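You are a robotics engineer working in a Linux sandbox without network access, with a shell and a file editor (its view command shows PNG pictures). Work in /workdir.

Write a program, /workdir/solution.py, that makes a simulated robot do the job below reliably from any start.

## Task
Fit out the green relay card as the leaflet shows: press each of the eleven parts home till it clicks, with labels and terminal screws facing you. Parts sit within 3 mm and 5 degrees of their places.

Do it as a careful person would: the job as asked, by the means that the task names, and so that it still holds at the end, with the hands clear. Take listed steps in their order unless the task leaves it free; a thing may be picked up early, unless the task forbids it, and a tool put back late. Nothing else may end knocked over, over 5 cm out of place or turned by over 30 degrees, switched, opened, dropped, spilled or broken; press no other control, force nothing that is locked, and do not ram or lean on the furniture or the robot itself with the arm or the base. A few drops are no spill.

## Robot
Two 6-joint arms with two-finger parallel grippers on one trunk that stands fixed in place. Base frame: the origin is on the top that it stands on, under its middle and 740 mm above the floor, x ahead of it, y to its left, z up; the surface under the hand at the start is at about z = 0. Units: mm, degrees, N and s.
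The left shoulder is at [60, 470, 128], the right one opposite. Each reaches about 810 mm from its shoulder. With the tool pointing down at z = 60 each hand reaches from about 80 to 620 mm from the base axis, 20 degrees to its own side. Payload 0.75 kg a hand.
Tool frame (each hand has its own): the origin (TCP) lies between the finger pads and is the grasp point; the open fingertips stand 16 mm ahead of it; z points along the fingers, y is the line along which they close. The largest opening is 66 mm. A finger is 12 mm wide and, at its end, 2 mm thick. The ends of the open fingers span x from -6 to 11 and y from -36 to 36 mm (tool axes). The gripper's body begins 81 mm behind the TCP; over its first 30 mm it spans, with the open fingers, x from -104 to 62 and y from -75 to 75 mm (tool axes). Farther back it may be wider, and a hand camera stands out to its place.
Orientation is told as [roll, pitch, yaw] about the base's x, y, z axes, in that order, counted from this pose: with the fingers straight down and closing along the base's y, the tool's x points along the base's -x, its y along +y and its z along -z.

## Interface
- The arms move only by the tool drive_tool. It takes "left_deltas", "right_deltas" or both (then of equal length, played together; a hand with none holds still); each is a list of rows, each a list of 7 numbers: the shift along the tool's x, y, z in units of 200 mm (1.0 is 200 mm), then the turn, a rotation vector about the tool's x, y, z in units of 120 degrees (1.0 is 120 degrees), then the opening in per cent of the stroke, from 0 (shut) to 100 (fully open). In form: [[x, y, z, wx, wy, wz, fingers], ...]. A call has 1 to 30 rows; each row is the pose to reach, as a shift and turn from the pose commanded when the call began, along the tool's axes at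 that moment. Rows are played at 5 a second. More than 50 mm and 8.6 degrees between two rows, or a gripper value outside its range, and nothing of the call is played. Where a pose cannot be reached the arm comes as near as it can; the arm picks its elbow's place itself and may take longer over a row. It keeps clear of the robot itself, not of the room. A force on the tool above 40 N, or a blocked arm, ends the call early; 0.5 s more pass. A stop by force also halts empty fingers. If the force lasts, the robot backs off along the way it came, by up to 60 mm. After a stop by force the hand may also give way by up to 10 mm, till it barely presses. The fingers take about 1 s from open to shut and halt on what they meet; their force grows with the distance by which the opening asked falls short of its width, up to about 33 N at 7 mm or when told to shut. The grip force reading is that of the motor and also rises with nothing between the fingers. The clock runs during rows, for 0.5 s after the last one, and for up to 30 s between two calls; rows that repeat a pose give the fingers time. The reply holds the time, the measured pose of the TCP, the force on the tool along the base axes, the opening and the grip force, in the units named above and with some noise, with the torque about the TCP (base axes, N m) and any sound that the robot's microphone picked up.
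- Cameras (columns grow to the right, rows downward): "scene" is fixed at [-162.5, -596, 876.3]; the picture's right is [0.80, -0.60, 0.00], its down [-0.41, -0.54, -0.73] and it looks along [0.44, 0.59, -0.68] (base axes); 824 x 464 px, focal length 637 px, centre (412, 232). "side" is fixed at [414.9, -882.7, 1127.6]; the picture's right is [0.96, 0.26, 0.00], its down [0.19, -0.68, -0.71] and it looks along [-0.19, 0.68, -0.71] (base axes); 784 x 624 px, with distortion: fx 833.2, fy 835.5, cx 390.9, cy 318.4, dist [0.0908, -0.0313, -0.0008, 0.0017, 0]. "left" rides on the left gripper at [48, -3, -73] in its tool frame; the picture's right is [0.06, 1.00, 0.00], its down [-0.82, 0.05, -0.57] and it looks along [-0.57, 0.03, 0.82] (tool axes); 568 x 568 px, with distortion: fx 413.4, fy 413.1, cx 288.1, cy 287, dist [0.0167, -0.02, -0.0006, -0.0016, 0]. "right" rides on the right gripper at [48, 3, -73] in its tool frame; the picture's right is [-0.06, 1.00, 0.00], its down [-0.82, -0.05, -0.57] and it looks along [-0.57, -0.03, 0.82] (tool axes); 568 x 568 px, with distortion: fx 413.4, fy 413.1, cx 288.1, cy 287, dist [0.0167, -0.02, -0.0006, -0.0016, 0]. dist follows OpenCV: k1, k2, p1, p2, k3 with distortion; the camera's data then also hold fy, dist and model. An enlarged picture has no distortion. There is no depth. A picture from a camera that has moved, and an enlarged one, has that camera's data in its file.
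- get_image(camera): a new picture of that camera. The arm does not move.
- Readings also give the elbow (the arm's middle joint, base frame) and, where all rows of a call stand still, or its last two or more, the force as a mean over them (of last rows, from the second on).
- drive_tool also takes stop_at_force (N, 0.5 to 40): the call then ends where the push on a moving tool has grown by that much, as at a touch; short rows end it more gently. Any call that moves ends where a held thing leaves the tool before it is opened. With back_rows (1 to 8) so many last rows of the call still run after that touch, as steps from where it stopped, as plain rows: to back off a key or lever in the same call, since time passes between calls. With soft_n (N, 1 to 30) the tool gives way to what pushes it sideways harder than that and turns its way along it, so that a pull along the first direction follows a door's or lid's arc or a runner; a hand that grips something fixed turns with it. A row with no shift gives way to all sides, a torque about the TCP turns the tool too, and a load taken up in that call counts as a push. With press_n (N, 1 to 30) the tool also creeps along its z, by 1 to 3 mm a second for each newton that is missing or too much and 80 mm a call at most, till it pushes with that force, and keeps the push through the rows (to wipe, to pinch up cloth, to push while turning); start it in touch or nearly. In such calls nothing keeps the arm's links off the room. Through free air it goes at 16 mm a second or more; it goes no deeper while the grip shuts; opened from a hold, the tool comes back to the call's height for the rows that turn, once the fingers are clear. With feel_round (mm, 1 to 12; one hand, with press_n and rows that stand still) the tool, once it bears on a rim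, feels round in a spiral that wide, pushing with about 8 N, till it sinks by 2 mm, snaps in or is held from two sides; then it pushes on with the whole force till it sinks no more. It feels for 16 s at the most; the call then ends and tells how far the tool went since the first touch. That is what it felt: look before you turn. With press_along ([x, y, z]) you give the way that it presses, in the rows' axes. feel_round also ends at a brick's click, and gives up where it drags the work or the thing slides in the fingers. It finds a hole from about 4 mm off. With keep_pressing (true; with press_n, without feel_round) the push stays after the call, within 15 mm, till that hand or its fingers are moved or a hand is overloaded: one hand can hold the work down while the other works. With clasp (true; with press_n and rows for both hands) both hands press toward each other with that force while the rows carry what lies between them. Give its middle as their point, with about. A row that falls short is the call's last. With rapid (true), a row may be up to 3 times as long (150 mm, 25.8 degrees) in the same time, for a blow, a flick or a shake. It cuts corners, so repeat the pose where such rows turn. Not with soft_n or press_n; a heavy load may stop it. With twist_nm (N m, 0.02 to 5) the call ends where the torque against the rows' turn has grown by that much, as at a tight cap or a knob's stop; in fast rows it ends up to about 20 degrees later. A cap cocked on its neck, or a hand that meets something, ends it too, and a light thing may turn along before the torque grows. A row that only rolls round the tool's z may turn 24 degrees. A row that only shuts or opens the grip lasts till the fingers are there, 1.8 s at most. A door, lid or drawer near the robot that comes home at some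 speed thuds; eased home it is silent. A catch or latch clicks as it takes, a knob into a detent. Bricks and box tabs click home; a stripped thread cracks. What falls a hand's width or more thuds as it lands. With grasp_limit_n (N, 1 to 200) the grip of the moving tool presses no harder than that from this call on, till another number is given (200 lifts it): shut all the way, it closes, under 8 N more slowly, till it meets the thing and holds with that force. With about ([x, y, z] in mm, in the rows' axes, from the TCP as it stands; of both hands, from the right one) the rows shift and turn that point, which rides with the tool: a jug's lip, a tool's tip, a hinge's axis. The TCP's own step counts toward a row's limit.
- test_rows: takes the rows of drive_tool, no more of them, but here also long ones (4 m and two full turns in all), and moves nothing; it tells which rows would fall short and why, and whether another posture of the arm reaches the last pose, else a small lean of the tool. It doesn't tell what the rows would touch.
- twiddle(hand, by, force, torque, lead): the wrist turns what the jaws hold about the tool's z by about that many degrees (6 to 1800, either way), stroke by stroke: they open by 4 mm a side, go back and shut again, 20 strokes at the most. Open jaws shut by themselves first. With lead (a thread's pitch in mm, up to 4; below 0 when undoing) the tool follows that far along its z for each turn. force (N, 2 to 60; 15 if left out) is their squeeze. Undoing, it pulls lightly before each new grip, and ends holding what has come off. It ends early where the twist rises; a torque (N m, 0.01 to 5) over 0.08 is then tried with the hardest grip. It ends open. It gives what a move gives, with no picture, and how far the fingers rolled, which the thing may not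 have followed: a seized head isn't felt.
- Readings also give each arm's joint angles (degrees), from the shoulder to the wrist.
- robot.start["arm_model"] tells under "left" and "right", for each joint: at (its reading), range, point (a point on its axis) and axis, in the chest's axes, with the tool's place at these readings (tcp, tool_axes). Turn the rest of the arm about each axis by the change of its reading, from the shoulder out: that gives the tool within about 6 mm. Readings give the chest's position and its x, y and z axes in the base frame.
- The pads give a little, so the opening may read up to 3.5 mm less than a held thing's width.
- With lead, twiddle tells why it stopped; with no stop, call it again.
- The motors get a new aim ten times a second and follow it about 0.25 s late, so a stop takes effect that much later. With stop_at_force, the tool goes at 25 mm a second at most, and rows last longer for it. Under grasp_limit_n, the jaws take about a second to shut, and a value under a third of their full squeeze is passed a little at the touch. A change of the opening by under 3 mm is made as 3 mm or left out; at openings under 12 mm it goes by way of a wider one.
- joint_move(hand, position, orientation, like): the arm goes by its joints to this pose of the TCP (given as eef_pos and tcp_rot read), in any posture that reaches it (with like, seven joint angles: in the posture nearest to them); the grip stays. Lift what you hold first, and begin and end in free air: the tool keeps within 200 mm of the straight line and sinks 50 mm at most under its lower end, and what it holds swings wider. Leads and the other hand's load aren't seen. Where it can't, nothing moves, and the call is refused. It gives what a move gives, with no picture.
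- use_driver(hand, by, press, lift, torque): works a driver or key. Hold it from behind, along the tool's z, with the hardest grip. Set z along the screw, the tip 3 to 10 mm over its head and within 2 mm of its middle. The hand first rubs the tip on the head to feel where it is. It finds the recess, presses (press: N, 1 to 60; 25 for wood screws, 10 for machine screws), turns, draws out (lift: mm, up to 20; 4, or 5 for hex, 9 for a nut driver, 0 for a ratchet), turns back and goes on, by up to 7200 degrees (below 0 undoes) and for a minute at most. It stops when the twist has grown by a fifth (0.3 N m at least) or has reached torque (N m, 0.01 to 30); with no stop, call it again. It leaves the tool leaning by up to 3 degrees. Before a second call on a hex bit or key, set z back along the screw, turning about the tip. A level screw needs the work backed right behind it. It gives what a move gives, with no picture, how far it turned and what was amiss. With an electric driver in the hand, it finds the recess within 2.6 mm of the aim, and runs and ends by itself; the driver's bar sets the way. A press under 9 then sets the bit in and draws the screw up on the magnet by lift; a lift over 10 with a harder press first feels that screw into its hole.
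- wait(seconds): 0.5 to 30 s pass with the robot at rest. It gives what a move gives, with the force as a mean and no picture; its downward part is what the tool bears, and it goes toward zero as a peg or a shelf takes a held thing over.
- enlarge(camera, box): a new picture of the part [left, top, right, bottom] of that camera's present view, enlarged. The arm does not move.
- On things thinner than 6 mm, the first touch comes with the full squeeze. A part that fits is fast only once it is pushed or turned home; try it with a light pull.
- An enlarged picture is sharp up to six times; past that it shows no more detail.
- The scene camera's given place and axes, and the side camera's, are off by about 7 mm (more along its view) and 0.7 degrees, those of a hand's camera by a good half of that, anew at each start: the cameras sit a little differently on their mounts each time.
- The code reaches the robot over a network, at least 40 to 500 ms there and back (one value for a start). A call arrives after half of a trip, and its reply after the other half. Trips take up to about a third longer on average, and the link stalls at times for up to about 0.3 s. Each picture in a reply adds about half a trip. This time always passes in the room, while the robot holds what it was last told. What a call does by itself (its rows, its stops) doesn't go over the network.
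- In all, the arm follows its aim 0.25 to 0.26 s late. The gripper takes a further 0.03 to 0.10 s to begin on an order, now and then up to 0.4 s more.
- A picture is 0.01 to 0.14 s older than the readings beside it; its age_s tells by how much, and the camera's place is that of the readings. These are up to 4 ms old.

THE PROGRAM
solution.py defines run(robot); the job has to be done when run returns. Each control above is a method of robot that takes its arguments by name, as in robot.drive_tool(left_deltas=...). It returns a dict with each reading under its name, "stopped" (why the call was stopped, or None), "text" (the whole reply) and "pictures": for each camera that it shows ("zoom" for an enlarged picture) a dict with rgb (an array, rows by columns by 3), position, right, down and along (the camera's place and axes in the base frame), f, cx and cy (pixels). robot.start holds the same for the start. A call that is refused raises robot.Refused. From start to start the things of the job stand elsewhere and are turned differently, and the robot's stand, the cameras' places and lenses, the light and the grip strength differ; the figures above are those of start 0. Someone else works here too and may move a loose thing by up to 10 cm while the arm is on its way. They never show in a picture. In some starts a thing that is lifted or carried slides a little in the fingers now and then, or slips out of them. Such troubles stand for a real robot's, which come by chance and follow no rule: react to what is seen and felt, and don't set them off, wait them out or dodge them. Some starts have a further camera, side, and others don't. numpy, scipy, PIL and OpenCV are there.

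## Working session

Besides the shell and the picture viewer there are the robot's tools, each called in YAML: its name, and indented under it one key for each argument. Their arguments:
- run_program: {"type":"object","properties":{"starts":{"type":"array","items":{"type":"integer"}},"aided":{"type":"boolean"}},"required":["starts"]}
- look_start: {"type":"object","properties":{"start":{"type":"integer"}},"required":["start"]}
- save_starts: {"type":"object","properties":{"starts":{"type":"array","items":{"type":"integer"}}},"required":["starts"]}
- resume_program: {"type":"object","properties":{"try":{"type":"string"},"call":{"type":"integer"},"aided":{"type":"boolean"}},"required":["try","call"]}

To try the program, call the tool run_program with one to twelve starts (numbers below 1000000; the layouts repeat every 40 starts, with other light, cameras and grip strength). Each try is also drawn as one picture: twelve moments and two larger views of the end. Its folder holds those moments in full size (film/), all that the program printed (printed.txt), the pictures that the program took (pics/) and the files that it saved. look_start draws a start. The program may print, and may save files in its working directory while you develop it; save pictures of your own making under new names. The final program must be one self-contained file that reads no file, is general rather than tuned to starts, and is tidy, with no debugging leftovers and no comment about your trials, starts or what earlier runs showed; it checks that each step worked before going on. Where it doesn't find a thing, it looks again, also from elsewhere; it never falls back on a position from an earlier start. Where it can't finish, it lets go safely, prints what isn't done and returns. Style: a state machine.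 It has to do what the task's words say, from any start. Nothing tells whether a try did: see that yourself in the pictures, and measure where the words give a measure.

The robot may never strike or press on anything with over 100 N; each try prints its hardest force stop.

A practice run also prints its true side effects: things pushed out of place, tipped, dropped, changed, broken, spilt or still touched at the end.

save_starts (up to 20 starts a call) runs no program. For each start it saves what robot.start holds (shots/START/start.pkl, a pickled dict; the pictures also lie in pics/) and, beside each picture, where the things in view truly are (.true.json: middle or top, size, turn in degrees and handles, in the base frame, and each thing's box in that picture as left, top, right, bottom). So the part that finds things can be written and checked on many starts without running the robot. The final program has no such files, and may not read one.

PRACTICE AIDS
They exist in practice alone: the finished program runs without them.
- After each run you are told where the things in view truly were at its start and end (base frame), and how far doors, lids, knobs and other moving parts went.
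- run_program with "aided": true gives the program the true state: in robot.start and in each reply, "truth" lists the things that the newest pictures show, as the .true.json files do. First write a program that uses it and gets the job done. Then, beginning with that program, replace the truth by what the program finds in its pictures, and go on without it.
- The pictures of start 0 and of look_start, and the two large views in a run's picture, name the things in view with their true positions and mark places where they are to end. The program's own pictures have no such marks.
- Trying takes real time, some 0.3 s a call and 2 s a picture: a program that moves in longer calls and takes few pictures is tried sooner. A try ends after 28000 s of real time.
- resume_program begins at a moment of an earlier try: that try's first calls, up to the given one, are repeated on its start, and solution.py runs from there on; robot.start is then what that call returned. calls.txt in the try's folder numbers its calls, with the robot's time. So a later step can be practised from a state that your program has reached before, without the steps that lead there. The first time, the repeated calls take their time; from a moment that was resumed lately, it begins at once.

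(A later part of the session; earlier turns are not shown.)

```bash
cd /workdir; cat src/s70_bench.py src/s55_calib.py
```

```text
from s66_detect import *


# ---------------------------------------------------------------- the work place

CELLS = np.array([(x, y, 5.0) for x in range(0, 561, 28) for y in range(-370, 561, 28)])


def as_shape(blocks):
    """Boxes round these blocks, for telling what they hide."""
    return Shape([box(0, 0, *(2 * (b.half[:2] + b.rounding)), -b.half[2], b.half[2], 'black').moved(b.frame)
                  if not b.rounding else cylinder(0, 0, b.rounding, -b.half[2], b.half[2], 'black').moved(b.frame)
                  for b in blocks])


class Bench:
    """What is known of the work place, and how the hands get about in it."""

    def __init__(self, robot):
        self.arms = self.left, self.right = [Arm(robot, side) for side in ('left', 'right')]
        self.left.other, self.right.other = self.right, self.left
        self.calibration = Calibration(self.arms)
        self.things, self.refuted, self.slid = [], [], []
        self.parts = [Part(kind.shape, None, kind, seat) for kind in KINDS for seat in kind.seats]
        self.stand = [rod((0, 0, 0), (0, 0, 38), 52), rod((0, 0, 38), (0, 0, 110), 42), rod(*POLE, 28)]
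        for arm in self.arms:
            self.stand += [rod(arm.foot, arm.foot + 22 * EZ, 110), rod(arm.foot, arm.foot + 160 * EZ, 70)]
        self.out = set(self.arms)

    @property
    def card(self):
        return self.calibration.card

    def arm_blocks(self, arm):
        tool, joints, _ = arm.linkage.chain(arm.joints)
        return [rod(joints[1], joints[2], 60), rod(joints[2], joints[3], 50),
                Block(tool @ shift(-25, 0, -110), np.array([90, 75, 127]))]

    def known(self, without=None):
        """The things whose places are known."""
        things = self.things + self.parts + ([] if self.card is None else [Thing(CARD, self.card)])
        return [thing for thing in things if thing is not without and thing.frame is not None]

    def loose(self, without):
        """The light things that lie about."""
        return [thing for thing in self.known(without)
                if isinstance(thing, Part) and not thing.home or thing.shape is HOLDER]

    def fixed_blocks(self, without=None):
        return self.stand + [block for thing in self.known(without) for block in blocks_of(thing.shape, thing.frame)]

    def blocks(self, arm):
        """Everything that an arm has to keep clear of."""
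        return arm.barred + self.arm_blocks(arm.other) + self.fixed_blocks()

    def go(self, arm, goal, load=None):
        """Takes a hand, with the thing that it holds, to a pose in free air; the other one makes way."""
        self.park(arm.other)
        self.out.add(arm)
        self.follow(arm, goal, load)

    def go_to_best(self, arm, tools, worth):
        """Takes a hand to the worthiest of these poses to which there is a way.  Gives its index."""
        for index in np.argsort(-worth)[:30]:
            with suppress(NoWay):
                self.go(arm, tools[index])
                return index
        raise Trouble('there is no place to look from')

    def follow(self, arm, goal, load=None):
        points = hand_balls(max(arm.gap, arm.opening))
        if load:
            points = np.vstack([points, balls(apply(load.frame, grid_points(load.shape.low, load.shape.high, 14)), 0)])
        arm.local_offsets = np.zeros(6)
        stopped = arm.drive(route(arm, goal, points, self.blocks(arm)))
        if stopped:
            raise Trouble('the hand was stopped on its way: ' + stopped)
        arm.jump(goal)

    def park(self, arm):
        if arm in self.out:
            self.follow(arm, home_pose(arm))
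            self.out.remove(arm)

    def look(self, arm, points=None):
        shot = arm.look(points)
        shoulder, elbow = arm.linkage.chain(arm.joints)[1][1:3]
        robot = self.stand + self.arm_blocks(arm.other) + [rod(shoulder, elbow, 45)]
        shot.blockers.append((as_shape(robot), np.eye(4), 0))
        return shot

    def register(self, shot, load=None):
        """Corrects where the hand is by as much of the card as a shot shows.  Gives whether any did."""
        hiding = [(part.shape, part.frame, 2) for part in self.parts if part.frame is not None]
        hiding += [(load.shape, shot.tool @ load.frame, 3)] if load else []
        view = View(shot.camera, shot.pictures, shot.blockers + hiding)
        fit = fit_shape([view], CARD, self.card, [6, 4, 2, 1, 0.7], 1.5, belief(3, 0.7 * DEG))
        DEV('register', q=fit.quality, support=fit.support, tool=difference(self.card @ inv(fit.frame) @ shot.tool, shot.tool))
        if fit.quality < 0.6 or fit.support < 60:
            return False
        shot.arm.anchor(shot, self.card @ inv(fit.frame))
        return True

    def free_outlooks(self, arm, *arguments):
        tools = outlooks(arm, *arguments)
        return tools[clearance(tools, hand_balls(FULL_GAP)[::3], self.blocks(arm)) > 25]

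    def effort(self, arm, tools):
        """About how many seconds the arm needs to get to these poses."""
        return (np.abs(arm.linkage.solve(tools) - arm.joints) * (2.5, 2.5, 2, 2, 2, 1.8)).max(-1)

    def calibrate(self, arm, count):
        """Looks at the card in postures that differ as much as may be.  Gives the shots."""
        shots, postures, seen = [], [], 0
        for attempt in range(count + 6):
            ahead = (260, (60, -90, 210)[attempt % 3], 0)
            tools = self.free_outlooks(arm, ahead if self.card is None else self.card[:3, 3],
                                       330 if arm is self.right or not seen else 260, (0, 15, 30, 42), 12)
            joints = arm.linkage.solve(tools)
            novelty = np.min([norm(joints - posture) for posture in postures] + [np.full(len(tools), 1.5)], 0)
            steepness = -(tools @ arm.mount)[:, 2, 2]
            best = self.go_to_best(arm, tools, novelty + 2 * steepness - 0.15 * self.effort(arm, tools))
            postures.append(joints[best])
            shots.append(self.look(arm))
            if not self.calibration.has_mount(arm):
                self.calibration.find_mount(arm, shots[-1])
            fit = find_card(arm.placed(shots[-1]), self.card)
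            if fit:
                arm.balance = colour_balance(shots[-1], fit.frame)
                for shot in shots:
                    shot.pictures[0].balance = arm.balance
                self.calibration.add(shots[-1], fit)
                seen += 1
            if seen == count:
                return shots
        raise Trouble('the card was not found')

    def sight(self, arm, cameras, cells):
        """How well (0 to 1) each camera pose shows each cell of the table."""
        steps = (np.arange(24) - 11.5) / 18
        rays = unit(np.dstack([*np.meshgrid(steps, steps, indexing='ij'), np.ones((24, 24))])).reshape(-1, 3)
        free = np.isinf(finger_shape(FULL_GAP).cast(arm.mount[:3, 3], rays @ arm.mount[:3, :3].T, 4)[0]).reshape(24, 24)
        free[[0, -1]] = free[:, [0, -1]] = False
        toward = cells - cameras[:, None, :3, 3]
        seen = toward @ cameras[:, :3, :3]
        at = np.clip(seen[..., :2] / np.maximum(seen[..., 2:], 1) * 18 + 12, 0, 23).astype(int)
        return (free[at[..., 0], at[..., 1]] * np.clip((480 - norm(seen)) / 90, 0, 1)
                * np.clip((-unit(toward)[..., 2] - 0.6) / 0.2, 0, 1))

    def scan(self, arm, cells, need):
        """Yields shots of the table till the cells are seen as well as they need to be."""
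        self.park(arm.other)
        targets = np.unique(np.round(cells[need > 0.3] / 90) * 90, axis=0)
        tools = self.free_outlooks(arm, targets, 320, (0, 22))
        sights = self.sight(arm, tools @ arm.mount, cells)
        need = need.copy()
        while len(tools) and (sights @ need).max() > 6:
            worth = sights @ need / (8 + self.effort(arm, tools))
            best = self.go_to_best(arm, tools, worth)
            shot = self.look(arm)
            need *= 1 - sights[best] * np.where(shot.unhidden(cells), 1, 0.7)
            sights[worth >= worth[best]] = 0
            yield shot
from s50_arm import *


# ---------------------------------------------------------------- calibration

def carry(origin, point, axes):
    """Turns a step about origin, told along axes, into a base-frame step about point."""
    return np.block([[axes, np.cross(axes.T, point - origin).T], [np.zeros((3, 3)), axes]])


class Calibration:
    """Finds the card's pose, the joints' offsets and the cameras' mounts from views of the card."""

    def __init__(self, arms):
        self.arms, self.card, self.sightings, self.mounts = arms, None, [], {}

    def has_mount(self, arm):
        return arm in self.mounts

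    def find_mount(self, arm, shot):
        """Places the camera on the hand by where the open fingers show in its picture."""
        fingers = Shape([solid.moved(inv(arm.told_mount)) for solid in finger_shape(FULL_GAP).solids])
        fit = fit_shape([View(np.eye(4), shot.pictures)], fingers, np.eye(4), [10, 8, 6, 4, 2, 1, 1], 1,
                        belief(5, 0.4 * DEG))
        if fit.quality > 0.75:
            arm.mount = arm.told_mount @ inv(fit.frame)
            at_tips = carry(arm.mount[:3, 3], TIP, np.eye(3))
            self.mounts[arm] = arm.mount, at_tips.T @ belief(0.05, 0.4 * DEG) @ at_tips

    def add(self, shot, fit):
        self.sightings.append((shot.arm, shot.joints, inv(shot.camera) @ fit.frame, np.linalg.inv(fit.information)))
        self.card = fit.frame if self.card is None else self.card
        for _ in range(4):
            self.improve()

    def improve(self):
        size = 6 + 12 * len(self.arms)
        weight, pull = np.zeros((size, size)), np.zeros(size)
        lean = np.cross(EZ, self.card[:3, 2])
        priors = [(np.r_[0, 0, self.card[2, 3], lean], belief((1e3, 1e3, 0.05), (1e-4, 1e-4, 1)))]
        for arm in self.arms:
            mount, trust = self.mounts.get(arm, (arm.told_mount, belief(5, 0.4 * DEG)))
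            priors += [(arm.offsets, np.eye(6) / (np.array([1, 1, 1, 3, 3, 4]) * DEG) ** 2),
                       (difference(arm.mount, mount), trust)]
        for index, (miss, trust) in enumerate(priors):
            block = slice(6 * index, 6 * index + 6)
            weight[block, block], pull[block] = trust, trust @ miss
        for arm, joints, seen, spread in self.sightings:
            tool = arm.linkage.tool(joints + arm.offsets)
            camera = tool @ arm.mount
            card = camera @ seen
            by_joints = arm.linkage.jacobian(joints + arm.offsets, card[:3, 3])
            first = 6 + 12 * self.arms.index(arm)
            slopes = np.zeros((6, size))
            slopes[:, :6] = -np.eye(6)
            slopes[:, first:first + 12] = np.c_[by_joints, carry(camera[:3, 3], card[:3, 3], tool[:3, :3])]
            trust = np.linalg.inv(4 * spread + by_joints @ by_joints.T * (0.03 * DEG) ** 2
                                  + np.linalg.inv(belief(0.15, 0.05 * DEG)))
            miss = difference(card, self.card)
            if sum(other is arm for other, *_ in self.sightings) > 4:
                trust /= 1 + miss @ trust @ miss / 60
            weight += slopes.T @ trust @ slopes
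            pull += slopes.T @ trust @ miss
        steps = -np.linalg.solve(weight, pull).reshape(-1, 6)
        self.card = nudge(self.card, steps[0])
        for arm, offsets, mount in zip(self.arms, steps[1::2], steps[2::2]):
            arm.offsets, arm.mount = arm.offsets + offsets, nudge(arm.mount, mount)
```

```bash
cd /workdir; cat src/s66_detect.py src/s65_find.py
```

```text
from s65_find import *


# ---------------------------------------------------------------- finding parts

LYING = belief((6, 6, 1.5), (1.5 * DEG, 1.5 * DEG, 15 * DEG))
ANYHOW = belief(10, 15 * DEG)


def among(shot, things, middle, radius):
    """A shot as a view in which these things may hide what lies within radius of middle."""
    eye = shot.camera[:3, 3]
    near = [thing for thing in things
            if norm(np.cross(thing.middle - eye, unit(middle - eye))) < thing.shape.radius + radius]
    return View(shot.camera, shot.pictures, shot.blockers + [(thing.shape, thing.frame, -0.3) for thing in near])


def corner_map(logs, weights, sigma):
    """Where a picture has edges in more than one direction."""
    du, dv = (cv2.Sobel(logs, cv2.CV_32F, *order, scale=1 / 8) for order in ((1, 0), (0, 1)))
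    products = np.dstack([dot(du, du), dot(du, dv), dot(dv, dv)])
    energy = products[..., 0] + products[..., 2]
    strong = np.maximum(energy - 4 * np.median(energy), 0) / (energy + 1e-9)
    uu, uv, vv = cv2.split(cv2.GaussianBlur(products * (weights * strong / (energy + 0.003))[..., None], (0, 0), sigma))
    return 4 * (uu + vv - np.hypot(uu - vv, 2 * uv))


class Lookout:
    """Tells where a shot shows something that the known things do not account for."""

    def __init__(self, shot, things):
        self.shot, picture = shot, shot.pictures[0]
        steps = np.arange(0.5, picture.size[0] - 1, 2)
        grid = np.stack(np.meshgrid(steps, steps), -1)
        self.logs = np.log(picture.sample(grid, 1.4) + DARK_FLOOR)
        rays = unit(np.dstack([(grid - picture.centre) / picture.f, np.ones(grid.shape[:2])])) @ shot.camera[:3, :3].T
        distance = (shot.camera[2, 3] - 10) / np.maximum(-rays[..., 2], 0.01)
        self.rays = rays[1::3, 1::3].copy()
        self.points = np.float32(shot.camera[:3, 3] + rays * distance[..., None])
        self.clearness = np.float32(np.clip((560 - distance) / 400, 0, 1) * -rays[..., 2]) ** 0.3
        self.weights = np.float32(((self.points[..., :2] > TABLE[0]) & (self.points[..., :2] < TABLE[1])).all(-1))
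        self.expected = np.full(grid.shape[:2], UNKNOWN, np.uint8)
        for shape, frame, margin in shot.blockers:
            self.blank(Thing(shape, frame), margin + 1)
        for thing in things:
            if thing.shape in (CARD, HOLDER, TRAY):
                self.expected = np.minimum(self.expected, self.render(thing, 0))
            else:
                self.blank(thing, 3 + 0.04 * thing.shape.radius)

    def render(self, thing, margin):
        hit = thing.shape.cast(apply(inv(thing.frame), self.shot.camera[:3, 3]),
                               self.rays.reshape(-1, 3) @ thing.frame[:3, :3], margin, False)[1]
        return cv2.resize(thing.shape.colours[hit].reshape(self.rays.shape[:2]).astype(np.uint8),
                          self.weights.shape, interpolation=cv2.INTER_NEAREST)

    def blank(self, thing, margin):
        self.weights *= self.render(thing, margin) == UNKNOWN

    def hints(self, kind):
        """Places where a part of this kind may lie: their promise, this shot and the point."""
        if kind.colour:
            alike = likeness(LOG_PALETTE, COLOUR[kind.colour]) > 0.2
            alike[UNKNOWN] = False
        else:
            alike = np.arange(UNKNOWN + 1) < UNKNOWN
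        weights = self.weights * (1 - 0.9 * cv2.dilate(alike[self.expected].astype(np.float32), np.ones((7, 7))))
        sigma = 0.3 * kind.shape.radius
        if kind.colour:
            suits = likeness(self.logs, COLOUR[kind.colour], 0.5) ** 2
            promise = cv2.GaussianBlur(suits * weights, (0, 0), sigma) * np.sqrt(np.maximum(
                corner_map(self.logs, self.weights * cv2.dilate(suits, np.ones((5, 5))), sigma), 0))
        else:
            promise = corner_map(self.logs, weights, sigma)
        size = 2 * int(sigma) + 1
        peaks = (promise == cv2.dilate(promise, np.ones((size, size)))) & (promise > 0.02)
        whole = cv2.GaussianBlur(self.weights, (0, 0), 1.5 * sigma, borderType=cv2.BORDER_CONSTANT)
        promise = promise * self.clearness * whole ** 2
        return [(value, self.shot, point) for value, point in zip(promise[peaks], self.points[peaks])]


def standing(down):
    """Axes that point this direction of a thing straight down."""
    return Rotation.align_vectors([-EZ], [down])[0].as_matrix()


def spread_directions(count):
    heights = (2 * np.arange(count) + 1) / count - 1
    angles = np.arange(count) * np.pi * (3 - np.sqrt(5))
    return np.c_[np.sqrt(1 - heights[:, None] ** 2) * np.c_[np.cos(angles), np.sin(angles)], heights]


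def guesses(view, kind, point, radius, downs, floor):
    """The poses, along the line of sight to point, in which a kind's outline suits a view best."""
    shape, eye = kind.shape, view.camera[:3, 3]
    heights = floor + ((shape.corners - shape.middle) @ np.transpose(downs)).max(0)
    middles = eye + np.outer(eye[2] - heights, point - eye) / (eye[2] - point[2])
    grain = max(shape.radius / 28, 0.9 * norm(point - eye) / view.pictures[0].f)
    window = Window(view, view.pictures[0], middles[heights.argmax()], 1.15 * shape.radius + radius + 3, grain)
    found = []
    for down, middle in zip(downs, middles):
        upright = pose(standing(down)) @ shift(-shape.middle)
        turned = sorted((window.match(shape, pose(rot(EZ * yaw), middle) @ upright, radius)
                         for yaw in np.arange(0, 360, 12) * DEG), key=lambda entry: -entry[0])
        found += [(score - 0.015 * min(rank, 5), frame) for rank, (score, frame) in enumerate(turned)]
    return [frame for _, frame in distinct(kind, found, 7)]


def distinct(kind, ways, count):
    """The best few of these rated poses that differ in how the part is turned."""
    best = []
    for rating, frame in sorted(ways, key=lambda way: -way[0]):
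        if len(best) < count and all(kind.gap(frame, other)[1] > 28 * DEG for _, other in best):
            best.append((rating, frame))
    return best


def rated(views, kind, start, prior, showing=4.5):
    """A rating (0 to 1) and the pose for a part fitted to views that should show so many radii of its edges."""
    shape, spacing = kind.shape, kind.shape.radius / 16
    frame = fit_shape(views, shape, start, [4, 3, 2, 1.5], spacing, prior).frame
    fits = [fit_shape([view], shape, frame, [2.5, 1.5, 0.8], spacing, belief(2, 1.5 * DEG)) for view in views]
    marks = np.array([fit.quality for fit in fits])
    if shape.opaque.any():
        colours = np.array([view.colour_match(shape, fit.frame, kind.colour) for view, fit in zip(views, fits)])
        marks += 0.35 * np.minimum(colours - marks, 1 if kind.colour else 0.1)
    seen = np.array([fit.support / max(fit.quality, 0.01) for fit in fits])
    unusual = 0.08 * (frame[2, 2] < -0.9)
    rating = marks @ seen / max(seen.sum(), showing * shape.radius * len(views)) - unusual
    if len(views) == 1:
        frame = fit_shape(views, shape, fits[0].frame, [1.5, 0.8], spacing, prior, start).frame
    return rating, frame


def readings(views, kind, point, radius, downs, floor=0.0):
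    """The ways in which a part may lie near point, with their ratings, the best one first."""
    ways = [rated(views, kind, frame, ANYHOW if floor else LYING)
            for frame in guesses(views[0], kind, point, radius, downs, floor)]
    loose = [rated(views, kind, frame, ANYHOW) for _, frame in distinct(kind, ways, 3)]
    return distinct(kind, ways + [(rating - 0.04, frame) for rating, frame in loose], 4)


def second_thoughts(views, kind, ways):
    """These ways, and those that the best may have been mistaken for: end for end, or off by a fin or a pole."""
    rating, best = ways[0]
    pivots = [shift(point) for point in apply(best, [kind.shape.middle, kind.holds[0].middle])]
    others = [pivot @ turn(EZ * np.pi) @ inv(pivot) @ best for pivot in pivots if kind.keyed]
    if rating < 0.75:
        for _, frame in ways[:2]:
            others += [settled(kind, frame) @ shift(4 * step) for step in (EX, -EX, EY, -EY)]
    return distinct(kind, ways + [rated(views, kind, frame, LYING) for frame in others], 4)


def settled(kind, frame):
    """A pose tipped onto the side that it nearly lies on."""
    down = min(((frame @ twin)[:3, :3] @ rest for rest in kind.rests() for twin in kind.twins), key=lambda way: way[2])
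    middle = shift(apply(frame, kind.shape.middle))
    return middle @ pose(standing(down)) @ inv(middle) @ frame


def best_views(shots, things, middle, radius, count):
    """The views that show a place best."""
    probes = middle + radius * 0.7 * spread_directions(12) * (1, 1, 0.3)
    views = [among(shot, things, middle, radius + 10) for shot in shots]
    worth = np.array([view.colours(probes)[1].mean() ** 2 / norm(view.camera[:3, 3] - middle) for view in views])
    return [views[index] for index in np.argsort(-worth)[:count] if worth[index] > 0.5 * worth.max()]


def floor_at(things, point):
    """The height of what lies under a point."""
    above = np.r_[point[:2], 60]
    return max([0] + [60 - thing.shape.cast(apply(inv(thing.frame), above), -thing.frame[None, 2, :3])[0][0]
                      for thing in things if thing.shape in (CARD, HOLDER, TRAY)])


def fits_in(kind, frame, blocks):
    """Whether a part could lie there: low down on something, and not inside anything."""
    shape = kind.shape
    points = np.vstack([shape.corners, shape.middle + 0.5 * (shape.corners - shape.middle)])
    core = balls([shape.middle], min(*(shape.high - shape.middle), 7.5))
    return (-9 < clearance(frame, balls(points, 0), blocks)[0] < 9 and clearance(frame, core, blocks)[0] > -6
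            and apply(frame, points)[:, 2].min() < 33)


def candidates(lookouts, things, kind, wanted, possible):
    """Where parts of a kind seem to lie, among the possible poses: ratings and poses, the best one first."""
    found, tried = [], []
    radius = kind.shape.radius
    hints = [hint for lookout in lookouts for hint in lookout.hints(kind)]
    for _, shot, point in sorted(hints, key=lambda hint: -hint[0]):
        eye = shot.camera[:3, 3]
        if any(norm(np.cross(place - eye, unit(point - eye))) < reach for place, reach in tried):
            continue
        view, floor = among(shot, things, point, 2 * radius), 0.7 * floor_at(things, point)
        ways = readings([view], kind, point, 0.75 * radius, kind.rests(), floor)
        middle = apply(ways[0][1], kind.shape.middle)
        views = best_views([lookout.shot for lookout in lookouts], things, middle, radius, 3) or [view]
        if ways[0][0] < 0.6 and len(found) < wanted + 2 and views[0].camera is not view.camera:
            ways = distinct(kind, ways + readings(views[:1], kind, middle, 0.75 * radius, kind.rests(), floor), 3)
        if ways[0][0] > 0.4:
            ways = [rated(views, kind, frame, prior) for _, frame in ways[:3] for prior in (LYING, ANYHOW)]
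        found.append(max(((rating * possible(frame), frame) for rating, frame in ways), key=lambda way: way[0]))
        tried.append((middle, 1.1 * radius) if found[-1][0] > 0.62 else (point, 0.5 * radius))
        if sum(rating > 0.76 - 0.02 * len(found) for rating, _ in found) >= wanted or len(found) > 14:
            break
    return sorted(found, key=lambda way: -way[0])
from s60_motion import *


# ---------------------------------------------------------------- finding large things

TABLE = np.array([(-30, -400), (600, 560)])
PLAN_GRAIN = 4.0
PLAN = np.stack(np.meshgrid(np.arange(-60, 660, PLAN_GRAIN), np.arange(-640, 640, PLAN_GRAIN)), -1)


def table_plan(shots, height, measure):
    """A plan of the table at a height: where a measure of its log colours holds (up to 1) or not (down to -1)."""
    points = np.dstack([PLAN, np.full(PLAN.shape[:2], height)])
    total, count = np.zeros((2, *PLAN.shape[:2]), np.float32)
    for shot in shots:
        pixels, shown = shot.colours(points)
        pixels[~shown | (norm(points - shot.camera[:3, 3]) > 600)] = np.nan
        values = 2 * measure(pixels) - 1
        total += np.nan_to_num(values)
        count += np.isfinite(values)
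    return total / np.maximum(count, 1)


def colour_plan(shots, colour, height):
    return table_plan(shots, height, partial(likeness, colour=COLOUR[colour]))


def paper_edge(pixels):
    """How clearly (0 to 1) white paper begins behind each cell of a plan."""
    behind = np.roll(pixels, -2, 1)
    before = np.max([np.roll(pixels.mean(-1), cells, 1) for cells in (2, 4, 6)], 0)
    return np.clip((behind.mean(-1) - before) / 0.25, 0, 1) * likeness(behind, COLOUR['white'])


def find_slab(plan, size, yaws, surround=0.4):
    """The score and pose of the rectangle that stands out best in a plan; its surround counts with that share."""
    steps = np.arange(-int(norm(size) / 2 / PLAN_GRAIN) - 5, int(norm(size) / 2 / PLAN_GRAIN) + 6) * PLAN_GRAIN
    grid = np.stack(np.meshgrid(steps, steps), -1)
    found = []
    for yaw in yaws:
        beyond = (np.abs(grid @ rot(EZ * yaw)[:2, :2]) - np.array(size) / 2).max(-1)
        inside, ring = beyond <= 0, (beyond > 2) & (beyond < 18)
        weights = (1 - surround) * inside / inside.sum() - surround * ring / ring.sum()
        _, score, _, (column, row) = cv2.minMaxLoc(cv2.filter2D(plan, -1, weights, borderType=cv2.BORDER_CONSTANT))
        found.append((score, pose(rot(EZ * yaw), (*PLAN[row, column], 0))))
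    return max(found, key=lambda entry: entry[0])


def find_card(shot, expected):
    """The card in a shot that shows most of it, or None."""
    def guesses():
        if expected is not None:
            yield expected
        slab = find_slab(colour_plan([shot], 'board', BOARD_TOP), (240, 170), np.arange(0, 180, 6) * DEG)[1]
        for offset in ((0, 0, 0), (0, 0, 20), (0, 0, -20), (0, 15, 0), (0, -15, 0)):
            yield slab @ shift(offset)
            yield slab @ turn(EZ * np.pi) @ shift(offset)

    for guess in guesses():
        fit = fit_shape([shot], CARD, guess, [20, 16, 12, 8, 4, 2, 1], 2, belief(30, 0.1))
        if fit.quality > 0.35:
            fit = fit_shape([shot], CARD, fit.frame, [6, 4, 2, 1, 1], 2, belief(30, 0.1))
        if fit.quality > 0.62 and fit.support > 600:
            return fit
    return None


def colour_balance(shot, card):
    """The gains that take a camera's colour cast out, going by the grey sockets."""
    points = np.array([(x + step, 55, 26) for x in SOCKETS_X for step in range(-16, 17, 4)])
    pixels, shown = shot.colours(apply(card, points))
    if shown.sum() < 8:
        return shot.pictures[0].balance
    colour = np.median(pixels[shown], 0)
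    return shot.pictures[0].balance * np.exp(HUE[COLOUR['socket']] - colour + colour.mean())


def find_box(shots, shape, colour):
    """The holder or the tray, or None."""
    plan = colour_plan(shots, colour, 0.85 * shape.high[2])
    score, frame = find_slab(plan, (shape.high - shape.low)[:2], np.arange(0, 180, 5) * DEG)
    if score < 0.45:
        return None
    return Thing(shape, fit_shape(shots, shape, frame, [8, 5, 3, 2], 4, belief((10, 10, 0.1), (1e-3, 1e-3, 0.2))).frame)


def find_leaflets(shots, card):
    """The leaflets that stand behind the card, going by their lower edges, and the wall behind them."""
    plan, behind = table_plan(shots, 3, paper_edge), PLAN[..., 0] - card[0, 3]
    plan[(behind < 100) | (behind > 270)] = -1
    things = []
    while len(things) < 2:
        score, foot = find_slab(plan, (16, 420), np.arange(-6, 7) * DEG, 0)
        DEV('leaflet', score, foot)
        if things and score < 0.02:
            break
        things.append(Thing(LEAFLET, foot @ LEAFLET_SLOPE))
        plan[np.abs(PLAN[..., 1] - foot[1, 3]) < 230] = -1
    return things + [Thing(WALL, shift(things[0].frame[0, 3] + 185, 0, 0))]
```

```bash
cd /workdir; cat src/s90_main.py src/s85_room.py
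```

```text
from s85_room import *


# ---------------------------------------------------------------- the job

MOST_PICKS, MOST_MISSES, MOST_MISHAPS = 12, 5, 10


class State(Enum):
    SURVEY = auto()
    CHOOSE = auto()
    SEARCH = auto()
    INSPECT = auto()
    PICK = auto()
    MAKE_ROOM = auto()
    SET_DOWN = auto()
    CARRY = auto()
    ENTER = auto()
    PRESS = auto()
    BACK_OUT = auto()
    RELEASE = auto()
    VERIFY = auto()
    PRESS_AGAIN = auto()
    RECOVER = auto()
    FINISH = auto()
    DONE = auto()


class Job:
    """The state machine.  Each state is the method of its name, which gives the next state."""

    def __init__(self, robot):
        self.bench, self.state = Bench(robot), State.SURVEY
        self.setbacks = Trouble, robot.Refused, ValueError, cv2.error  # the last two: a picture made no sense
        self.waiting = 2 * self.bench.parts  # what is given up gets a second turn at the end
        self.part = self.seat = self.last_seen = self.arm = self.move = self.load = self.slide = None
        self.picks = self.searches = self.misses = self.presses = self.mishaps = 0
        self.failures = []

    def step(self):
        DEV('==', self.state.name, self.part and self.part.kind.name)
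        try:
            self.state = getattr(self, self.state.name.lower())()
        except self.setbacks as setback:
            print(f'{self.part.kind.name if self.part else "work place"}: {setback}')
            DEV('TROUBLE', setback)
            self.mishaps += 1
            self.state = State.RECOVER

    def survey(self):
        survey(self.bench)
        return State.CHOOSE

    def choose(self):
        if not self.waiting:
            return State.FINISH
        self.part = self.waiting.pop(0)
        covered = [part for part in self.bench.parts if part.kind.name in self.part.kind.covers]
        if self.part.home or not all(part.home for part in covered):
            return State.CHOOSE
        self.seat, self.last_seen = self.bench.card @ shift(self.part.seat), self.bench.card[:3, 3]
        self.failures, self.picks, self.searches, self.mishaps = [], 0, 0, 0
        return State.SEARCH

    def search(self):
        if self.part.frame is None:
            self.searches += 1
            search(self.bench, self.part, self.last_seen, self.searches - 1)
        return State.INSPECT

    def inspect(self):
        place = self.part.middle
        if not self.searches:
            self.last_seen = place
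        if not inspect(self.bench, self.part):
            self.bench.refuted.append((self.part.kind, place))
            self.part.frame = None
            raise Trouble('it is not where it was thought to be')
        self.searches = 0
        if is_in(self.part.kind, seat_error(self.part.kind, self.part.frame, self.seat)) and self.presses < 3:
            return State.PRESS_AGAIN
        return State.PICK if self.picks < MOST_PICKS else State.CHOOSE

    def pick(self):
        self.picks, self.presses = self.picks + 1, 0
        self.move = Planner(self.bench, self.part, self.seat, self.failures).next_move()
        self.slide = plan_slide(self.bench, self.part) if self.move is None or self.mishaps > 3 else None
        if self.slide:
            return State.MAKE_ROOM
        if self.move is None:
            raise Trouble('the fingers have no room to take it')
        DEV('move', self.move.arm.side, self.move.cost, self.move.seats, self.move.grasp, self.move.opening, self.move.target)
        self.arm = self.move.arm
        self.failures.append((self.arm, self.part.frame @ self.move.grasp))
        self.load = pick(self.bench, self.part, self.move)
        self.part.frame = None
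        return State.CARRY if self.move.seats else State.SET_DOWN

    def make_room(self):
        slide(self.bench, *self.slide)
        return State.INSPECT

    def bring_over_target(self, height, beside=0):
        self.bench.go(self.arm, shift(height * EZ + beside) @ self.move.target @ inv(self.load.frame), self.load)

    def set_down(self):
        self.bring_over_target(18)
        check_load(self.bench, self.move, self.part.kind, self.load)
        set_down(self.part, self.move, self.load)
        self.load = None
        return State.INSPECT

    def carry(self):
        self.bring_over_target(self.part.kind.travel + 10, self.seat[:3, :3] @ self.part.kind.stage)
        self.misses = 0
        return State.ENTER

    def enter(self):
        aside = 1.3 * (self.misses > 1) * rot(EZ * 2.4 * self.misses)[0]
        align(self.bench, self.move, self.part.kind, self.load, aside)
        return State.PRESS if enter(self.move, self.part.kind, self.load) else State.BACK_OUT

    def press(self):
        kind = self.part.kind
        bear_down(self.arm, apply(self.load.frame, kind.crown), kind.force)
        error = seat_error(kind, self.arm.tool @ self.load.frame, self.seat)
        DEV('pressed', has_clicked(self.arm), error)
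        stands = kind.force > 10 and is_in(kind, error) and error[2] < 3.5
        return State.RELEASE if has_clicked(self.arm) or stands else State.BACK_OUT

    def back_out(self):
        self.misses += 1
        back_out(self.move, self.part.kind, self.load)
        if has_clicked(self.arm):
            return State.RELEASE
        if self.misses == MOST_MISSES:
            raise Trouble('it does not go into its socket')
        if any(self.part.kind.stage):
            above = shift(0, 0, 8) @ self.arm.tool
            self.arm.move(above, shift(self.seat[:3, :3] @ self.part.kind.stage) @ above)
        return State.ENTER

    def release(self):
        self.part.frame = self.seat if has_clicked(self.arm) else self.arm.tool @ self.load.frame
        self.load = None
        let_go(self.arm, self.move.hold.width + 6)
        return State.VERIFY

    def verify(self):
        error = measure_seat(self.bench, self.arm, self.part, self.seat)
        if has_clicked(self.arm) and (error is None or norm(error[:3]) < 5):
            self.part.frame, self.part.home = self.seat, True
            return State.CHOOSE
        return State.INSPECT

    def press_again(self):
        self.presses += 1
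        self.arm = press_by_fingertips(self.bench, self.part)
        return State.VERIFY

    def recover(self):
        """Lays down what is still held, and frees the hand."""
        if self.mishaps > MOST_MISHAPS + 3:
            return State.FINISH
        if self.load and has_clicked(self.arm):
            return State.RELEASE
        if self.load and self.arm.opening == 0 and self.arm.gap > 1:
            self.move.target = resting_place(self.bench, self.arm, self.part.kind, self.load)
            self.bring_over_target(25)
            set_down(self.part, self.move, self.load)
        elif self.load:
            self.last_seen = self.arm.tool[:3, 3]
        self.load = None
        if self.part is None:
            return State.SURVEY if self.mishaps < 3 else State.FINISH
        return State.SEARCH if self.mishaps < MOST_MISHAPS else State.CHOOSE

    def finish(self):
        for arm in self.bench.arms:
            try:
                if self.load and arm is self.arm:
                    put_down_here(self.bench, arm, self.load)
                self.bench.park(arm)
            except self.setbacks as setback:
                print(f'The {arm.side} hand is not back at its place: {setback}')
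        missing = [part.kind.name for part in self.bench.parts if not part.home]
        print('Not fitted: ' + ', '.join(missing) if missing else 'All eleven parts are home.')
        return State.DONE


def run(robot):
    job = Job(robot)
    while job.state is not State.DONE:
        job.step()
from s80_handle import *


# ---------------------------------------------------------------- making room

SLIDE, MOST_SLIDES = 18.0, 2


def slid_aside(bench, part, thing):
    """Where a thing can be slid to, to give a part the most room, and how much that is worth."""
    frames = np.array([thing.frame] + [shift(SLIDE * rot(EZ * yaw * DEG)[0]) @ thing.frame for yaw in range(0, 360, 15)])
    skin = balls(grid_points(thing.shape.low, thing.shape.high, 5), 0)
    room = clearance(frames, skin, bench.fixed_blocks(thing), -99)
    gaps = clearance(frames, skin, blocks_of(part.shape, part.frame), -99, 60)
    worth = (gaps - gaps[0]) * np.exp(-gaps[0] / 15) * (room > min(room[0], 0) - 0.5)
    return frames[worth.argmax()], worth.max()


def grasps_from_above(thing):
    """Yields holds on the sides of a thing, each with the tool's pose in the thing's frame."""
    half = thing.shape.high - thing.shape.middle
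    upright, *level = np.argsort(-np.abs(thing.frame[2, :3]))
    for (axis, other), sign, share in itertools.product((level, level[::-1]), (1, -1), np.linspace(-0.6, 0.6, 13)):
        across = unit(sign * thing.frame[:3, axis] * (1, 1, 0))
        tips = thing.middle + share * half[other] * thing.frame[:3, other] + max(half[upright] - 9, -2) * EZ
        tool = pose(np.c_[np.cross(EZ, across), across, -EZ], tips) @ shift(-TIP)
        if 2 * half[axis] < FULL_GAP - 9:
            yield Hold(axis, thing.shape.middle, half, 2 * abs(share)), inv(thing.frame) @ tool


def plan_slide(bench, part):
    """The loose thing that hems a part in and the move that slides it aside, or None."""
    options = []
    for thing in bench.loose(part):
        target, worth = slid_aside(bench, part, thing)
        if worth < 4 or bench.slid.count(thing) >= MOST_SLIDES:
            continue
        for (hold, grasp), arm in itertools.product(grasps_from_above(thing), bench.arms):
            tools = np.array([thing.frame, target]) @ grasp
            room = clearance(tools, hand_balls(hold.width + 9), bench.fixed_blocks(thing) + arm.barred, -9).min()
            cost = hold.cost + strain(arm, tools, 0).sum() + crowding(room, 0, 2) - worth / 2
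            if np.isfinite(cost):
                options.append((thing, Move(cost, arm, hold, grasp, hold.width + 9, target, False)))
    return min(options, key=lambda option: option[1].cost, default=None)


def slide(bench, thing, move):
    """Takes hold of a thing and slides it over the table."""
    arm, way = move.arm, move.target[:3, 3] - thing.frame[:3, 3]
    bench.slid.append(thing)
    arm.opening = move.opening
    bench.go(arm, shift(0, 0, 40) @ thing.frame @ move.grasp)
    refresh(bench, bench.look(arm), thing)
    goal = grounded(thing.shape, thing.frame) @ move.grasp
    arm.line_up(shift(0, 0, 13) @ goal, 1.2)
    arm.move(goal)
    DEV('slide down', arm.miss(), force=arm.force)
    if -arm.miss()[2] > 4:
        raise Trouble('the fingers did not get down beside its neighbour')
    arm.grip(0)
    held = inv(arm.tool) @ thing.frame
    if holding(arm, move.hold):
        arm.move(shift(way) @ arm.tool, stride=2)
        thing.frame = arm.tool @ held
    DEV('slid', arm.miss(), arm.gap, force=arm.force)
    let_go(arm, move.opening)
```

```bash
cd /workdir; cat src/s50_arm.py; cat dev/live.py dev/stub.py dev/t_cal3.py dev/ed.py
```

```text
from s45_room import *
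from s30_vision import *
from s40_kin import *


# ---------------------------------------------------------------- driving an arm

ROW_SHIFT, ROW_TURN, MOST_ROWS = 200.0, 120 * DEG, 30
FINGER_GIVE = 0.036  # by how many mm a newton the fingers stand wider than is read
STIFFNESS = np.array([43, 265, 227, 78, 37, 10.4]) * 1000  # of the joints, in N mm a radian


class Trouble(Exception):
    """A step did not work out."""


def camera_pose(data):
    left, _, right = np.linalg.svd(np.stack([data['right'], data['down'], data['along']], 1))
    return pose(left @ right, data['position'])


def line(start, goal, stride):
    """Poses along a straight line, at most stride mm apart."""
    step = difference(goal, start)
    count = int(max(norm(step[:3]) / stride, norm(step[3:]) / (7 * DEG))) + 1
    return [nudge(start, step * (k + 1) / count) for k in range(count)]


class Arm:
    """One arm and its camera.  All poses are true ones: the readings' errors are taken out."""

    def __init__(self, robot, side):
        self.robot, self.side, self.other = robot, side, None
        self.linkage = Linkage(robot.start['arm_model'][side], robot.start['chest position'])
        self.offsets, self.local_offsets, self.turning = np.zeros((3, 6))
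        self.opening, self.heard, self.balance = FULL_GAP, '', np.ones(3)
        self.foot = self.linkage.shoulder * (1, 1, 0)
        self.barred = [rod(self.foot, self.foot + 84 * EZ, 118), rod(self.foot, self.foot + 300 * EZ, 70)]
        self.read(robot.start)
        self.command = self.reading
        self.goal = self.tool
        self.lens = Picture(robot.start['pictures'][side])
        self.told_mount = inv(self.reading) @ camera_pose(robot.start['pictures'][side])
        self.mount = self.told_mount

    def read(self, reply):
        angles = reply[self.side + '_tcp_rot']
        self.reading = pose(Rotation.from_euler('xyz', angles, degrees=True).as_matrix() @ FINGERS_DOWN,
                            reply[self.side + '_eef_pos'])
        self.read_joints = self.joints_at(self.reading, self.linkage.angles(reply[self.side + '_joint angles']))
        self.gap, self.squeeze = reply[self.side + '_finger_gap'], reply[self.side + '_finger_force']
        self.force = np.array(reply[self.side + '_contact_force'])
        self.heard += ''.join(row for row in reply['text'].splitlines() if row.startswith('heard'))

    def joints_at(self, reading, near):
        """The joint readings, with their rounding made good from the pose that was read."""
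        weights = np.array([1, 1, 1, 100, 100, 100])
        slopes = self.linkage.jacobian(near) * weights[:, None]
        miss = difference(reading, self.linkage.tool(near)) * weights
        return near + np.linalg.solve(slopes.T @ slopes + 2500 * np.eye(6), slopes.T @ miss)

    @property
    def joints(self):
        return self.read_joints + self.offsets + self.local_offsets

    @property
    def tool(self):
        return self.linkage.tool(self.joints)

    def trailing(self, joints):
        """How far the joints stay off their aims, by their friction and the way they last turned."""
        stretch = (norm((self.linkage.tool(joints) @ (0, 0, -170, 1))[:2] - self.linkage.shoulder[:2]) - 290) / 200
        sag = np.array([0, 0.67 + 0.52 * stretch, 0.42, 0, 0, 0])
        friction = np.array([0.16, 0.56 + 0.28 * stretch, 0.43, 0.17, 0.21, 0.14])
        return (sag - friction * self.turning) * DEG

    def command_for(self, goal, push=(0, 0, 0), point=TIP):
        """The command that brings the tool from its last goal to this one, and pushes there with a force."""
        joints, before = self.linkage.solve(np.array([goal, self.goal]))
        if not np.isfinite(joints - before).all():
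            raise Trouble('a pose is out of reach')
        self.turning = np.clip(self.turning + (joints - before) / (0.1 * DEG), -1, 1)
        self.goal = goal
        give = np.array(push) @ self.linkage.jacobian(joints, apply(goal, point))[:3] / STIFFNESS
        return self.linkage.tool(joints + give - self.trailing(joints) - self.offsets - self.local_offsets)

    def barred_at(self, tool):
        """Where the zone that the robot bars round the arm's foot truly lies, for a hand near this pose."""
        error = tool @ inv(self.linkage.tool(self.linkage.solve(tool) - self.offsets))
        return [Block(error @ block.frame, block.half, block.rounding + 2) for block in self.barred]

    def rows(self, commands):
        steps = [difference(inv(self.command) @ command, np.eye(4)) for command in commands]
        return {self.side + '_deltas': [[*step[:3] / ROW_SHIFT, *step[3:] / ROW_TURN, 100 * self.opening / FULL_GAP]
                                        for step in steps]}

    def may_go(self, goal):
        """Whether the robot lets the hand go straight to a pose near by."""
        aim = self.command @ inv(self.tool) @ goal
        return 'fall short' not in self.robot.test_rows(**self.rows(line(self.command, aim, 10)))['text']

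    def play(self, aims, rest=0):
        """Sends these commands, and stays at the last for some rows.  Gives why the arm was stopped, or None."""
        commands = [self.command]
        for aim in aims:
            commands += line(commands[-1], aim, 48)
        commands = commands[1:] + commands[-1:] * rest
        for first in range(0, len(commands), MOST_ROWS):
            batch = commands[first:first + MOST_ROWS]
            reply = self.robot.drive_tool(**self.rows(batch))
            self.command = batch[-1]
            self.read(reply)
            if reply['stopped'] or 'out of reach' in reply['text']:
                DEV('STOP', [row for row in reply['text'].splitlines() if 'reach' in row])
                self.other.read(reply)
                for arm in (self, self.other):
                    arm.command = arm.reading
                    arm.jump(arm.tool)
                return reply['stopped'] or 'out of reach'
        return None

    def drive(self, goals, rest=0):
        """Goes through these poses, from where the hand truly is."""
        self.goal, self.turning = self.tool, np.zeros(6)
        return self.play([self.command_for(goal) for goal in goals], rest)

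    def move(self, *goals, stride=6, rest=0):
        """Goes to these poses one after the other, in straight lines."""
        stopped = self.drive([step for a, b in zip((self.tool, *goals), goals) for step in line(a, b, stride)], rest)
        if stopped:
            raise Trouble('the hand was stopped: ' + stopped)

    def push(self, forces, point):
        """Pushes on what it touches with these forces in turn, at a point on the tool, straight below its last goal."""
        goal = shift(0, 0, -self.miss(point)[2] - 2) @ self.goal
        self.goal, self.turning = self.tool, np.zeros(6)
        return self.play([self.command_for(goal, force, point) for force in forces], 1)

    def miss(self, point=TIP):
        """How far a point on the tool is short of its goal."""
        return apply(self.goal, point) - apply(self.tool, point)

    def line_up(self, goal, tolerance, point=TIP):
        """Goes to goal, and on again till a point on the tool is near enough over its place."""
        for allowance in (1, 1.2, 1.4, 1.6):
            far = norm((apply(goal, point) - apply(self.tool, point))[:2]) > 8
            self.move(*[shift(0, 0, 6) @ goal] * int(far), goal, rest=1)
            DEV('   line up', self.miss(point), force=self.force)
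            if norm(self.miss(point) * (1, 1, 0.3)) < tolerance * allowance:
                return
            if norm(self.miss(point)) > 4 and norm(self.force) > 14:
                break
        if norm(self.miss(point)) > 4:
            raise Trouble('the hand is held off its place')

    def jump(self, goal):
        """Goes to a pose by the joints, after which the commanded pose is known exactly.  Gives whether it could."""
        command = self.command_for(goal)
        angles = Rotation.from_matrix(command[:3, :3] @ FINGERS_DOWN).as_euler('xyz', degrees=True)
        like = np.insert(self.linkage.solve(command) * self.linkage.signs / DEG, 2, 0)
        try:
            self.read(self.robot.joint_move(hand=self.side, position=command[:3, 3].tolist(),
                                            orientation=angles.tolist(), like=like.tolist()))
        except self.robot.Refused as refusal:
            DEV('JUMP REFUSED', refusal)
            return False
        self.command = command
        return True

    def grip(self, opening):
        self.opening = min(opening, FULL_GAP)
        self.play([], 1)

    def look(self, points):
        """A view through the hand's camera, enlarged to these points if any are given."""
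        self.read(self.robot.wait(seconds=0.5))
        size = self.lens.size
        low, high = 0 * size, size
        if points is not None:
            at = self.lens.pixels(apply(inv(self.tool @ self.mount), points))
            low, high = np.clip(at.min(0) - 10, 0, size), np.clip(at.max(0) + 10, 0, size)
        side = max((high - low).max(), size[0] / 6)
        corner = np.clip((low + high - side) / 2, 0, size - side)
        cutout = [int(value) for value in (*corner, *(corner + side))]
        data = self.robot.enlarge(camera=self.side, box=cutout)['pictures']['zoom']
        return self.placed(Shot(None, [Picture(data, self.balance)], arm=self, joints=self.read_joints,
                                gap=self.gap + FINGER_GIVE * self.squeeze))

    def anchor(self, shot, correction):
        """Takes it that the hand truly was where this correction puts it when it took the shot."""
        joints = self.linkage.solve(correction @ shot.tool)
        if np.isfinite(joints).all():
            self.local_offsets = (joints - shot.joints - self.offsets + np.pi) % (2 * np.pi) - np.pi
        self.placed(shot)

    def placed(self, shot):
        """Sets where a shot was taken from, by the present calibration."""
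        shot.tool = self.linkage.tool(shot.joints + self.offsets + self.local_offsets)
        shot.camera = shot.tool @ self.mount
        shot.blockers[:1] = [(finger_shape(shot.gap), shot.tool, 0.8)]
        return shot


@dataclass
class Shot(View):
    """A view from a hand's camera."""
    arm: Arm = None
    joints: np.ndarray = None
    gap: float = FULL_GAP
    tool: np.ndarray = None
import sys; sys.path[:0]=['/workdir/dev']
import ex
from ex import *
from s90_main import *
import traceback
def save(job):
    r=job.setbacks; job.setbacks=None; checkpoint(job); job.setbacks=r
def go(robot,resume=None,until=None,tweak=None,most=12,each=5):
    if resume is None:
        r=Counted(robot,0); job=Job(r)
    elif isinstance(resume[0],int):
        b=rebuilt(resume[0]); job=Job.__new__(Job); attach(robot,b,resume[1]); b.refuted=[]
        job.__dict__.update(bench=b,state=State.CHOOSE,waiting=list(b.parts),part=None,seat=None,last_seen=None,arm=None,move=None,load=None,failures=[],picks=0,presses=0,mishaps=0)
    else:
        job=restore(*resume); attach(robot,job.bench,resume[1])
    job.setbacks=(Trouble,robot.Refused)
    if tweak: tweak(job)
    try:
        while job.state is not State.DONE and not (until and until(job)):
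            save(job); job.step()
            if job.state is State.RECOVER:
                most-=1
                if job.mishaps>=each and job.part: job.mishaps=max(job.mishaps,MOST_MISHAPS)
                if most<0: DEV('ABORT'); break
        save(job)
    except Exception:
        DEV(traceback.format_exc()); print(traceback.format_exc())
def true(arm,name):
    o=arm.robot.get_image(camera=arm.side); t=o['truth']
    if isinstance(t,dict): t=t.get('things') or [x for v in t.values() for x in (v['things'] if isinstance(v,dict) else v)]
    return ' '.join(f"T{x['centre']} yaw {x['yaw']} tilt {x['tilt']}" for x in t if name in x['name'])
def load(robot,run,n):
    job=restore(run,n); attach(robot,job.bench,n); job.setbacks=(Trouble,robot.Refused); return job
import glob,json,re
def recall(run,call,gap=None,side=None):
    """job at the last checkpoint before a call, and the shot of that call"""
    d=f'/workdir/runs/{run}'; calls=[int(l.split()[0]) for l in open(d+'/calls.txt') if 'enlarge' in l]
    files=sorted(glob.glob(d+'/pics/*_zoom.png'),key=lambda f:int(f.split('/')[-1].split('_')[0])); f=dict(zip(calls[::-1],files[::-1]))[call]
    job=restore(run,max(n for n in (int(re.findall(r'ck(\d+)',c)[0]) for c in glob.glob(d+'/ck*.pkl')) if n<call))
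    info={}
    try: info=json.loads([l for l in open(d+'/looks.txt') if l.startswith(f'{call} ')][0].split(' ',1)[1])
    except Exception: pass
    b=job.bench; a=getattr(b,side or info.get('side') or job.arm.side)
    data=json.load(open(f.replace('.png','.json'))); data['rgb']=cv2.imread(f)[:,:,::-1].copy()
    a.local_offsets=np.array(info.get('local',np.zeros(6))); a.gap=gap if gap is not None else info.get('gap',a.gap)
    a.read_joints=np.array(info['joints']) if 'joints' in info else a.linkage.solve(camera_pose(data)@inv(a.told_mount))
    return job,a.placed(Shot(None,[Picture(data,a.balance)],arm=a,joints=a.read_joints,gap=a.gap))
_look=Arm.look
def _logged(self,*a,**k):
    s=_look(self,*a,**k)
    with open('looks.txt','a') as f: print(devlog.CALLS[0],json.dumps(dict(side=self.side,gap=self.gap,local=self.local_offsets.tolist(),joints=self.read_joints.tolist())),file=f)
    return s
Arm.look=_logged
def remount(b):
    c=b.calibration
    for a in b.arms:
        m=c.mounts[a][0]; C=carry(m[:3,3],TIP,np.eye(3)); c.mounts[a]=m,C.T@belief(.05,.4*DEG)@C
    for _ in range(4): c.improve()
_play=Arm.play
def _played(self,aims,rest=0):
    r=_play(self,aims,rest)
    if r is None:
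        with open('plays.txt','a') as f: print(devlog.CALLS[0],json.dumps(dict(side=self.side,cmd=self.linkage.solve(self.command).tolist(),read=self.read_joints.tolist(),turning=self.turning.tolist(),force=self.force.tolist(),gap=self.gap,n=len(aims),rest=rest)),file=f)
    return r
Arm.play=_played
def survey_of(run):
    """bench after the survey and its shots"""
    d=f'/workdir/runs/{run}'; n=sorted(int(re.findall(r'ck(\d+)',c)[0]) for c in glob.glob(d+'/ck*.pkl'))[1]
    b=restore(run,n).bench; shots=[]
    calls=[int(l.split()[0]) for l in open(d+'/calls.txt') if 'enlarge' in l]
    files=dict(zip(calls,sorted(glob.glob(d+'/pics/*_zoom.png'),key=lambda f:int(f.split('/')[-1].split('_')[0]))))
    for l in open(d+'/looks.txt'):
        c=int(l.split()[0]); info=json.loads(l.split(' ',1)[1])
        if c>n: break
        a=getattr(b,info['side']); f=files[c]; data=json.load(open(f.replace('.png','.json'))); data['rgb']=cv2.imread(f)[:,:,::-1].copy()
        a.local_offsets=np.zeros(6); a.read_joints=np.array(info['joints']) if 'joints' in info else a.linkage.solve(camera_pose(data)@inv(a.told_mount))
        a.other.read_joints=a.other.linkage.solve(home_pose(a.other))
        a.look=lambda *x: a.placed(Shot(None,[Picture(data,a.balance)],arm=a,joints=a.read_joints,gap=66))
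        shots.append(b.look(a)); del a.look
    for p in b.parts: p.frame=None
    return b,shots
import sys; sys.path.insert(0,'/workdir/dev')
import live
def run(robot): live.go(robot)
from live import *
devlog.ON[0]=False
import os
for d in sorted(glob.glob('/workdir/runs/038*')+glob.glob('/workdir/runs/04[015]*'))[int(sys.argv[1])::2]:
    run=d.split('/')[-1]; b,shots=survey_of(run); c=b.calibration
    def err():
        p=c.card[:2,3]-(255,70); return np.r_[(p+25)%50-25,rotvec(c.card[:3,:3])[2]/DEG+90].round(1)
    e0=err(); out=[]; extra=[]
    for s in shots:
        if any(x is s.arm and norm(j-s.joints)<1e-3 for x,j,*_ in c.sightings): continue
        s.arm.placed(s); f=fit_shape([s],CARD,b.card,[16,12,8,4,2],2,belief(10,1*DEG)); f=fit_shape([s],CARD,f.frame,[4,2,1,1],2,belief(10,2*DEG))
        if f.quality>.6 and f.support>200: out.append(f'{s.arm.side[0]}{norm(difference(f.frame,b.card)[:3]):.0f}/{f.support:.0f}'); extra.append((s,f))
    for s,f in extra: s.arm.placed(s)
    keep=[(s.arm,s.joints,inv(s.camera)@f.frame,np.linalg.inv(f.information)) for s,f in extra]
    n=len(c.sightings); c.sightings+=keep
    for a in b.arms: a.lens=None
    pickle.dump((b,n),open(f'cache/cal_{run}.pkl','wb'))
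    for _ in range(8): c.improve()
    print(run[9:],e0,err(),' '.join(out),flush=True)
def sub(f,a,b,c=1):
    f='/workdir/src/'+[x for x in __import__('os').listdir('/workdir/src') if x.startswith(f)][0] if '/' not in f else f
    s=open(f).read(); assert a in s,(f,a); open(f,'w').write(s.replace(a,b,c))
def between(f,a,b,new):
    f='/workdir/src/'+[x for x in __import__('os').listdir('/workdir/src') if x.startswith(f)][0] if '/' not in f else f
    s=open(f).read(); i=s.index(a); j=s.index(b,i) if b else len(s); open(f,'w').write(s[:i]+new+s[j:])
```

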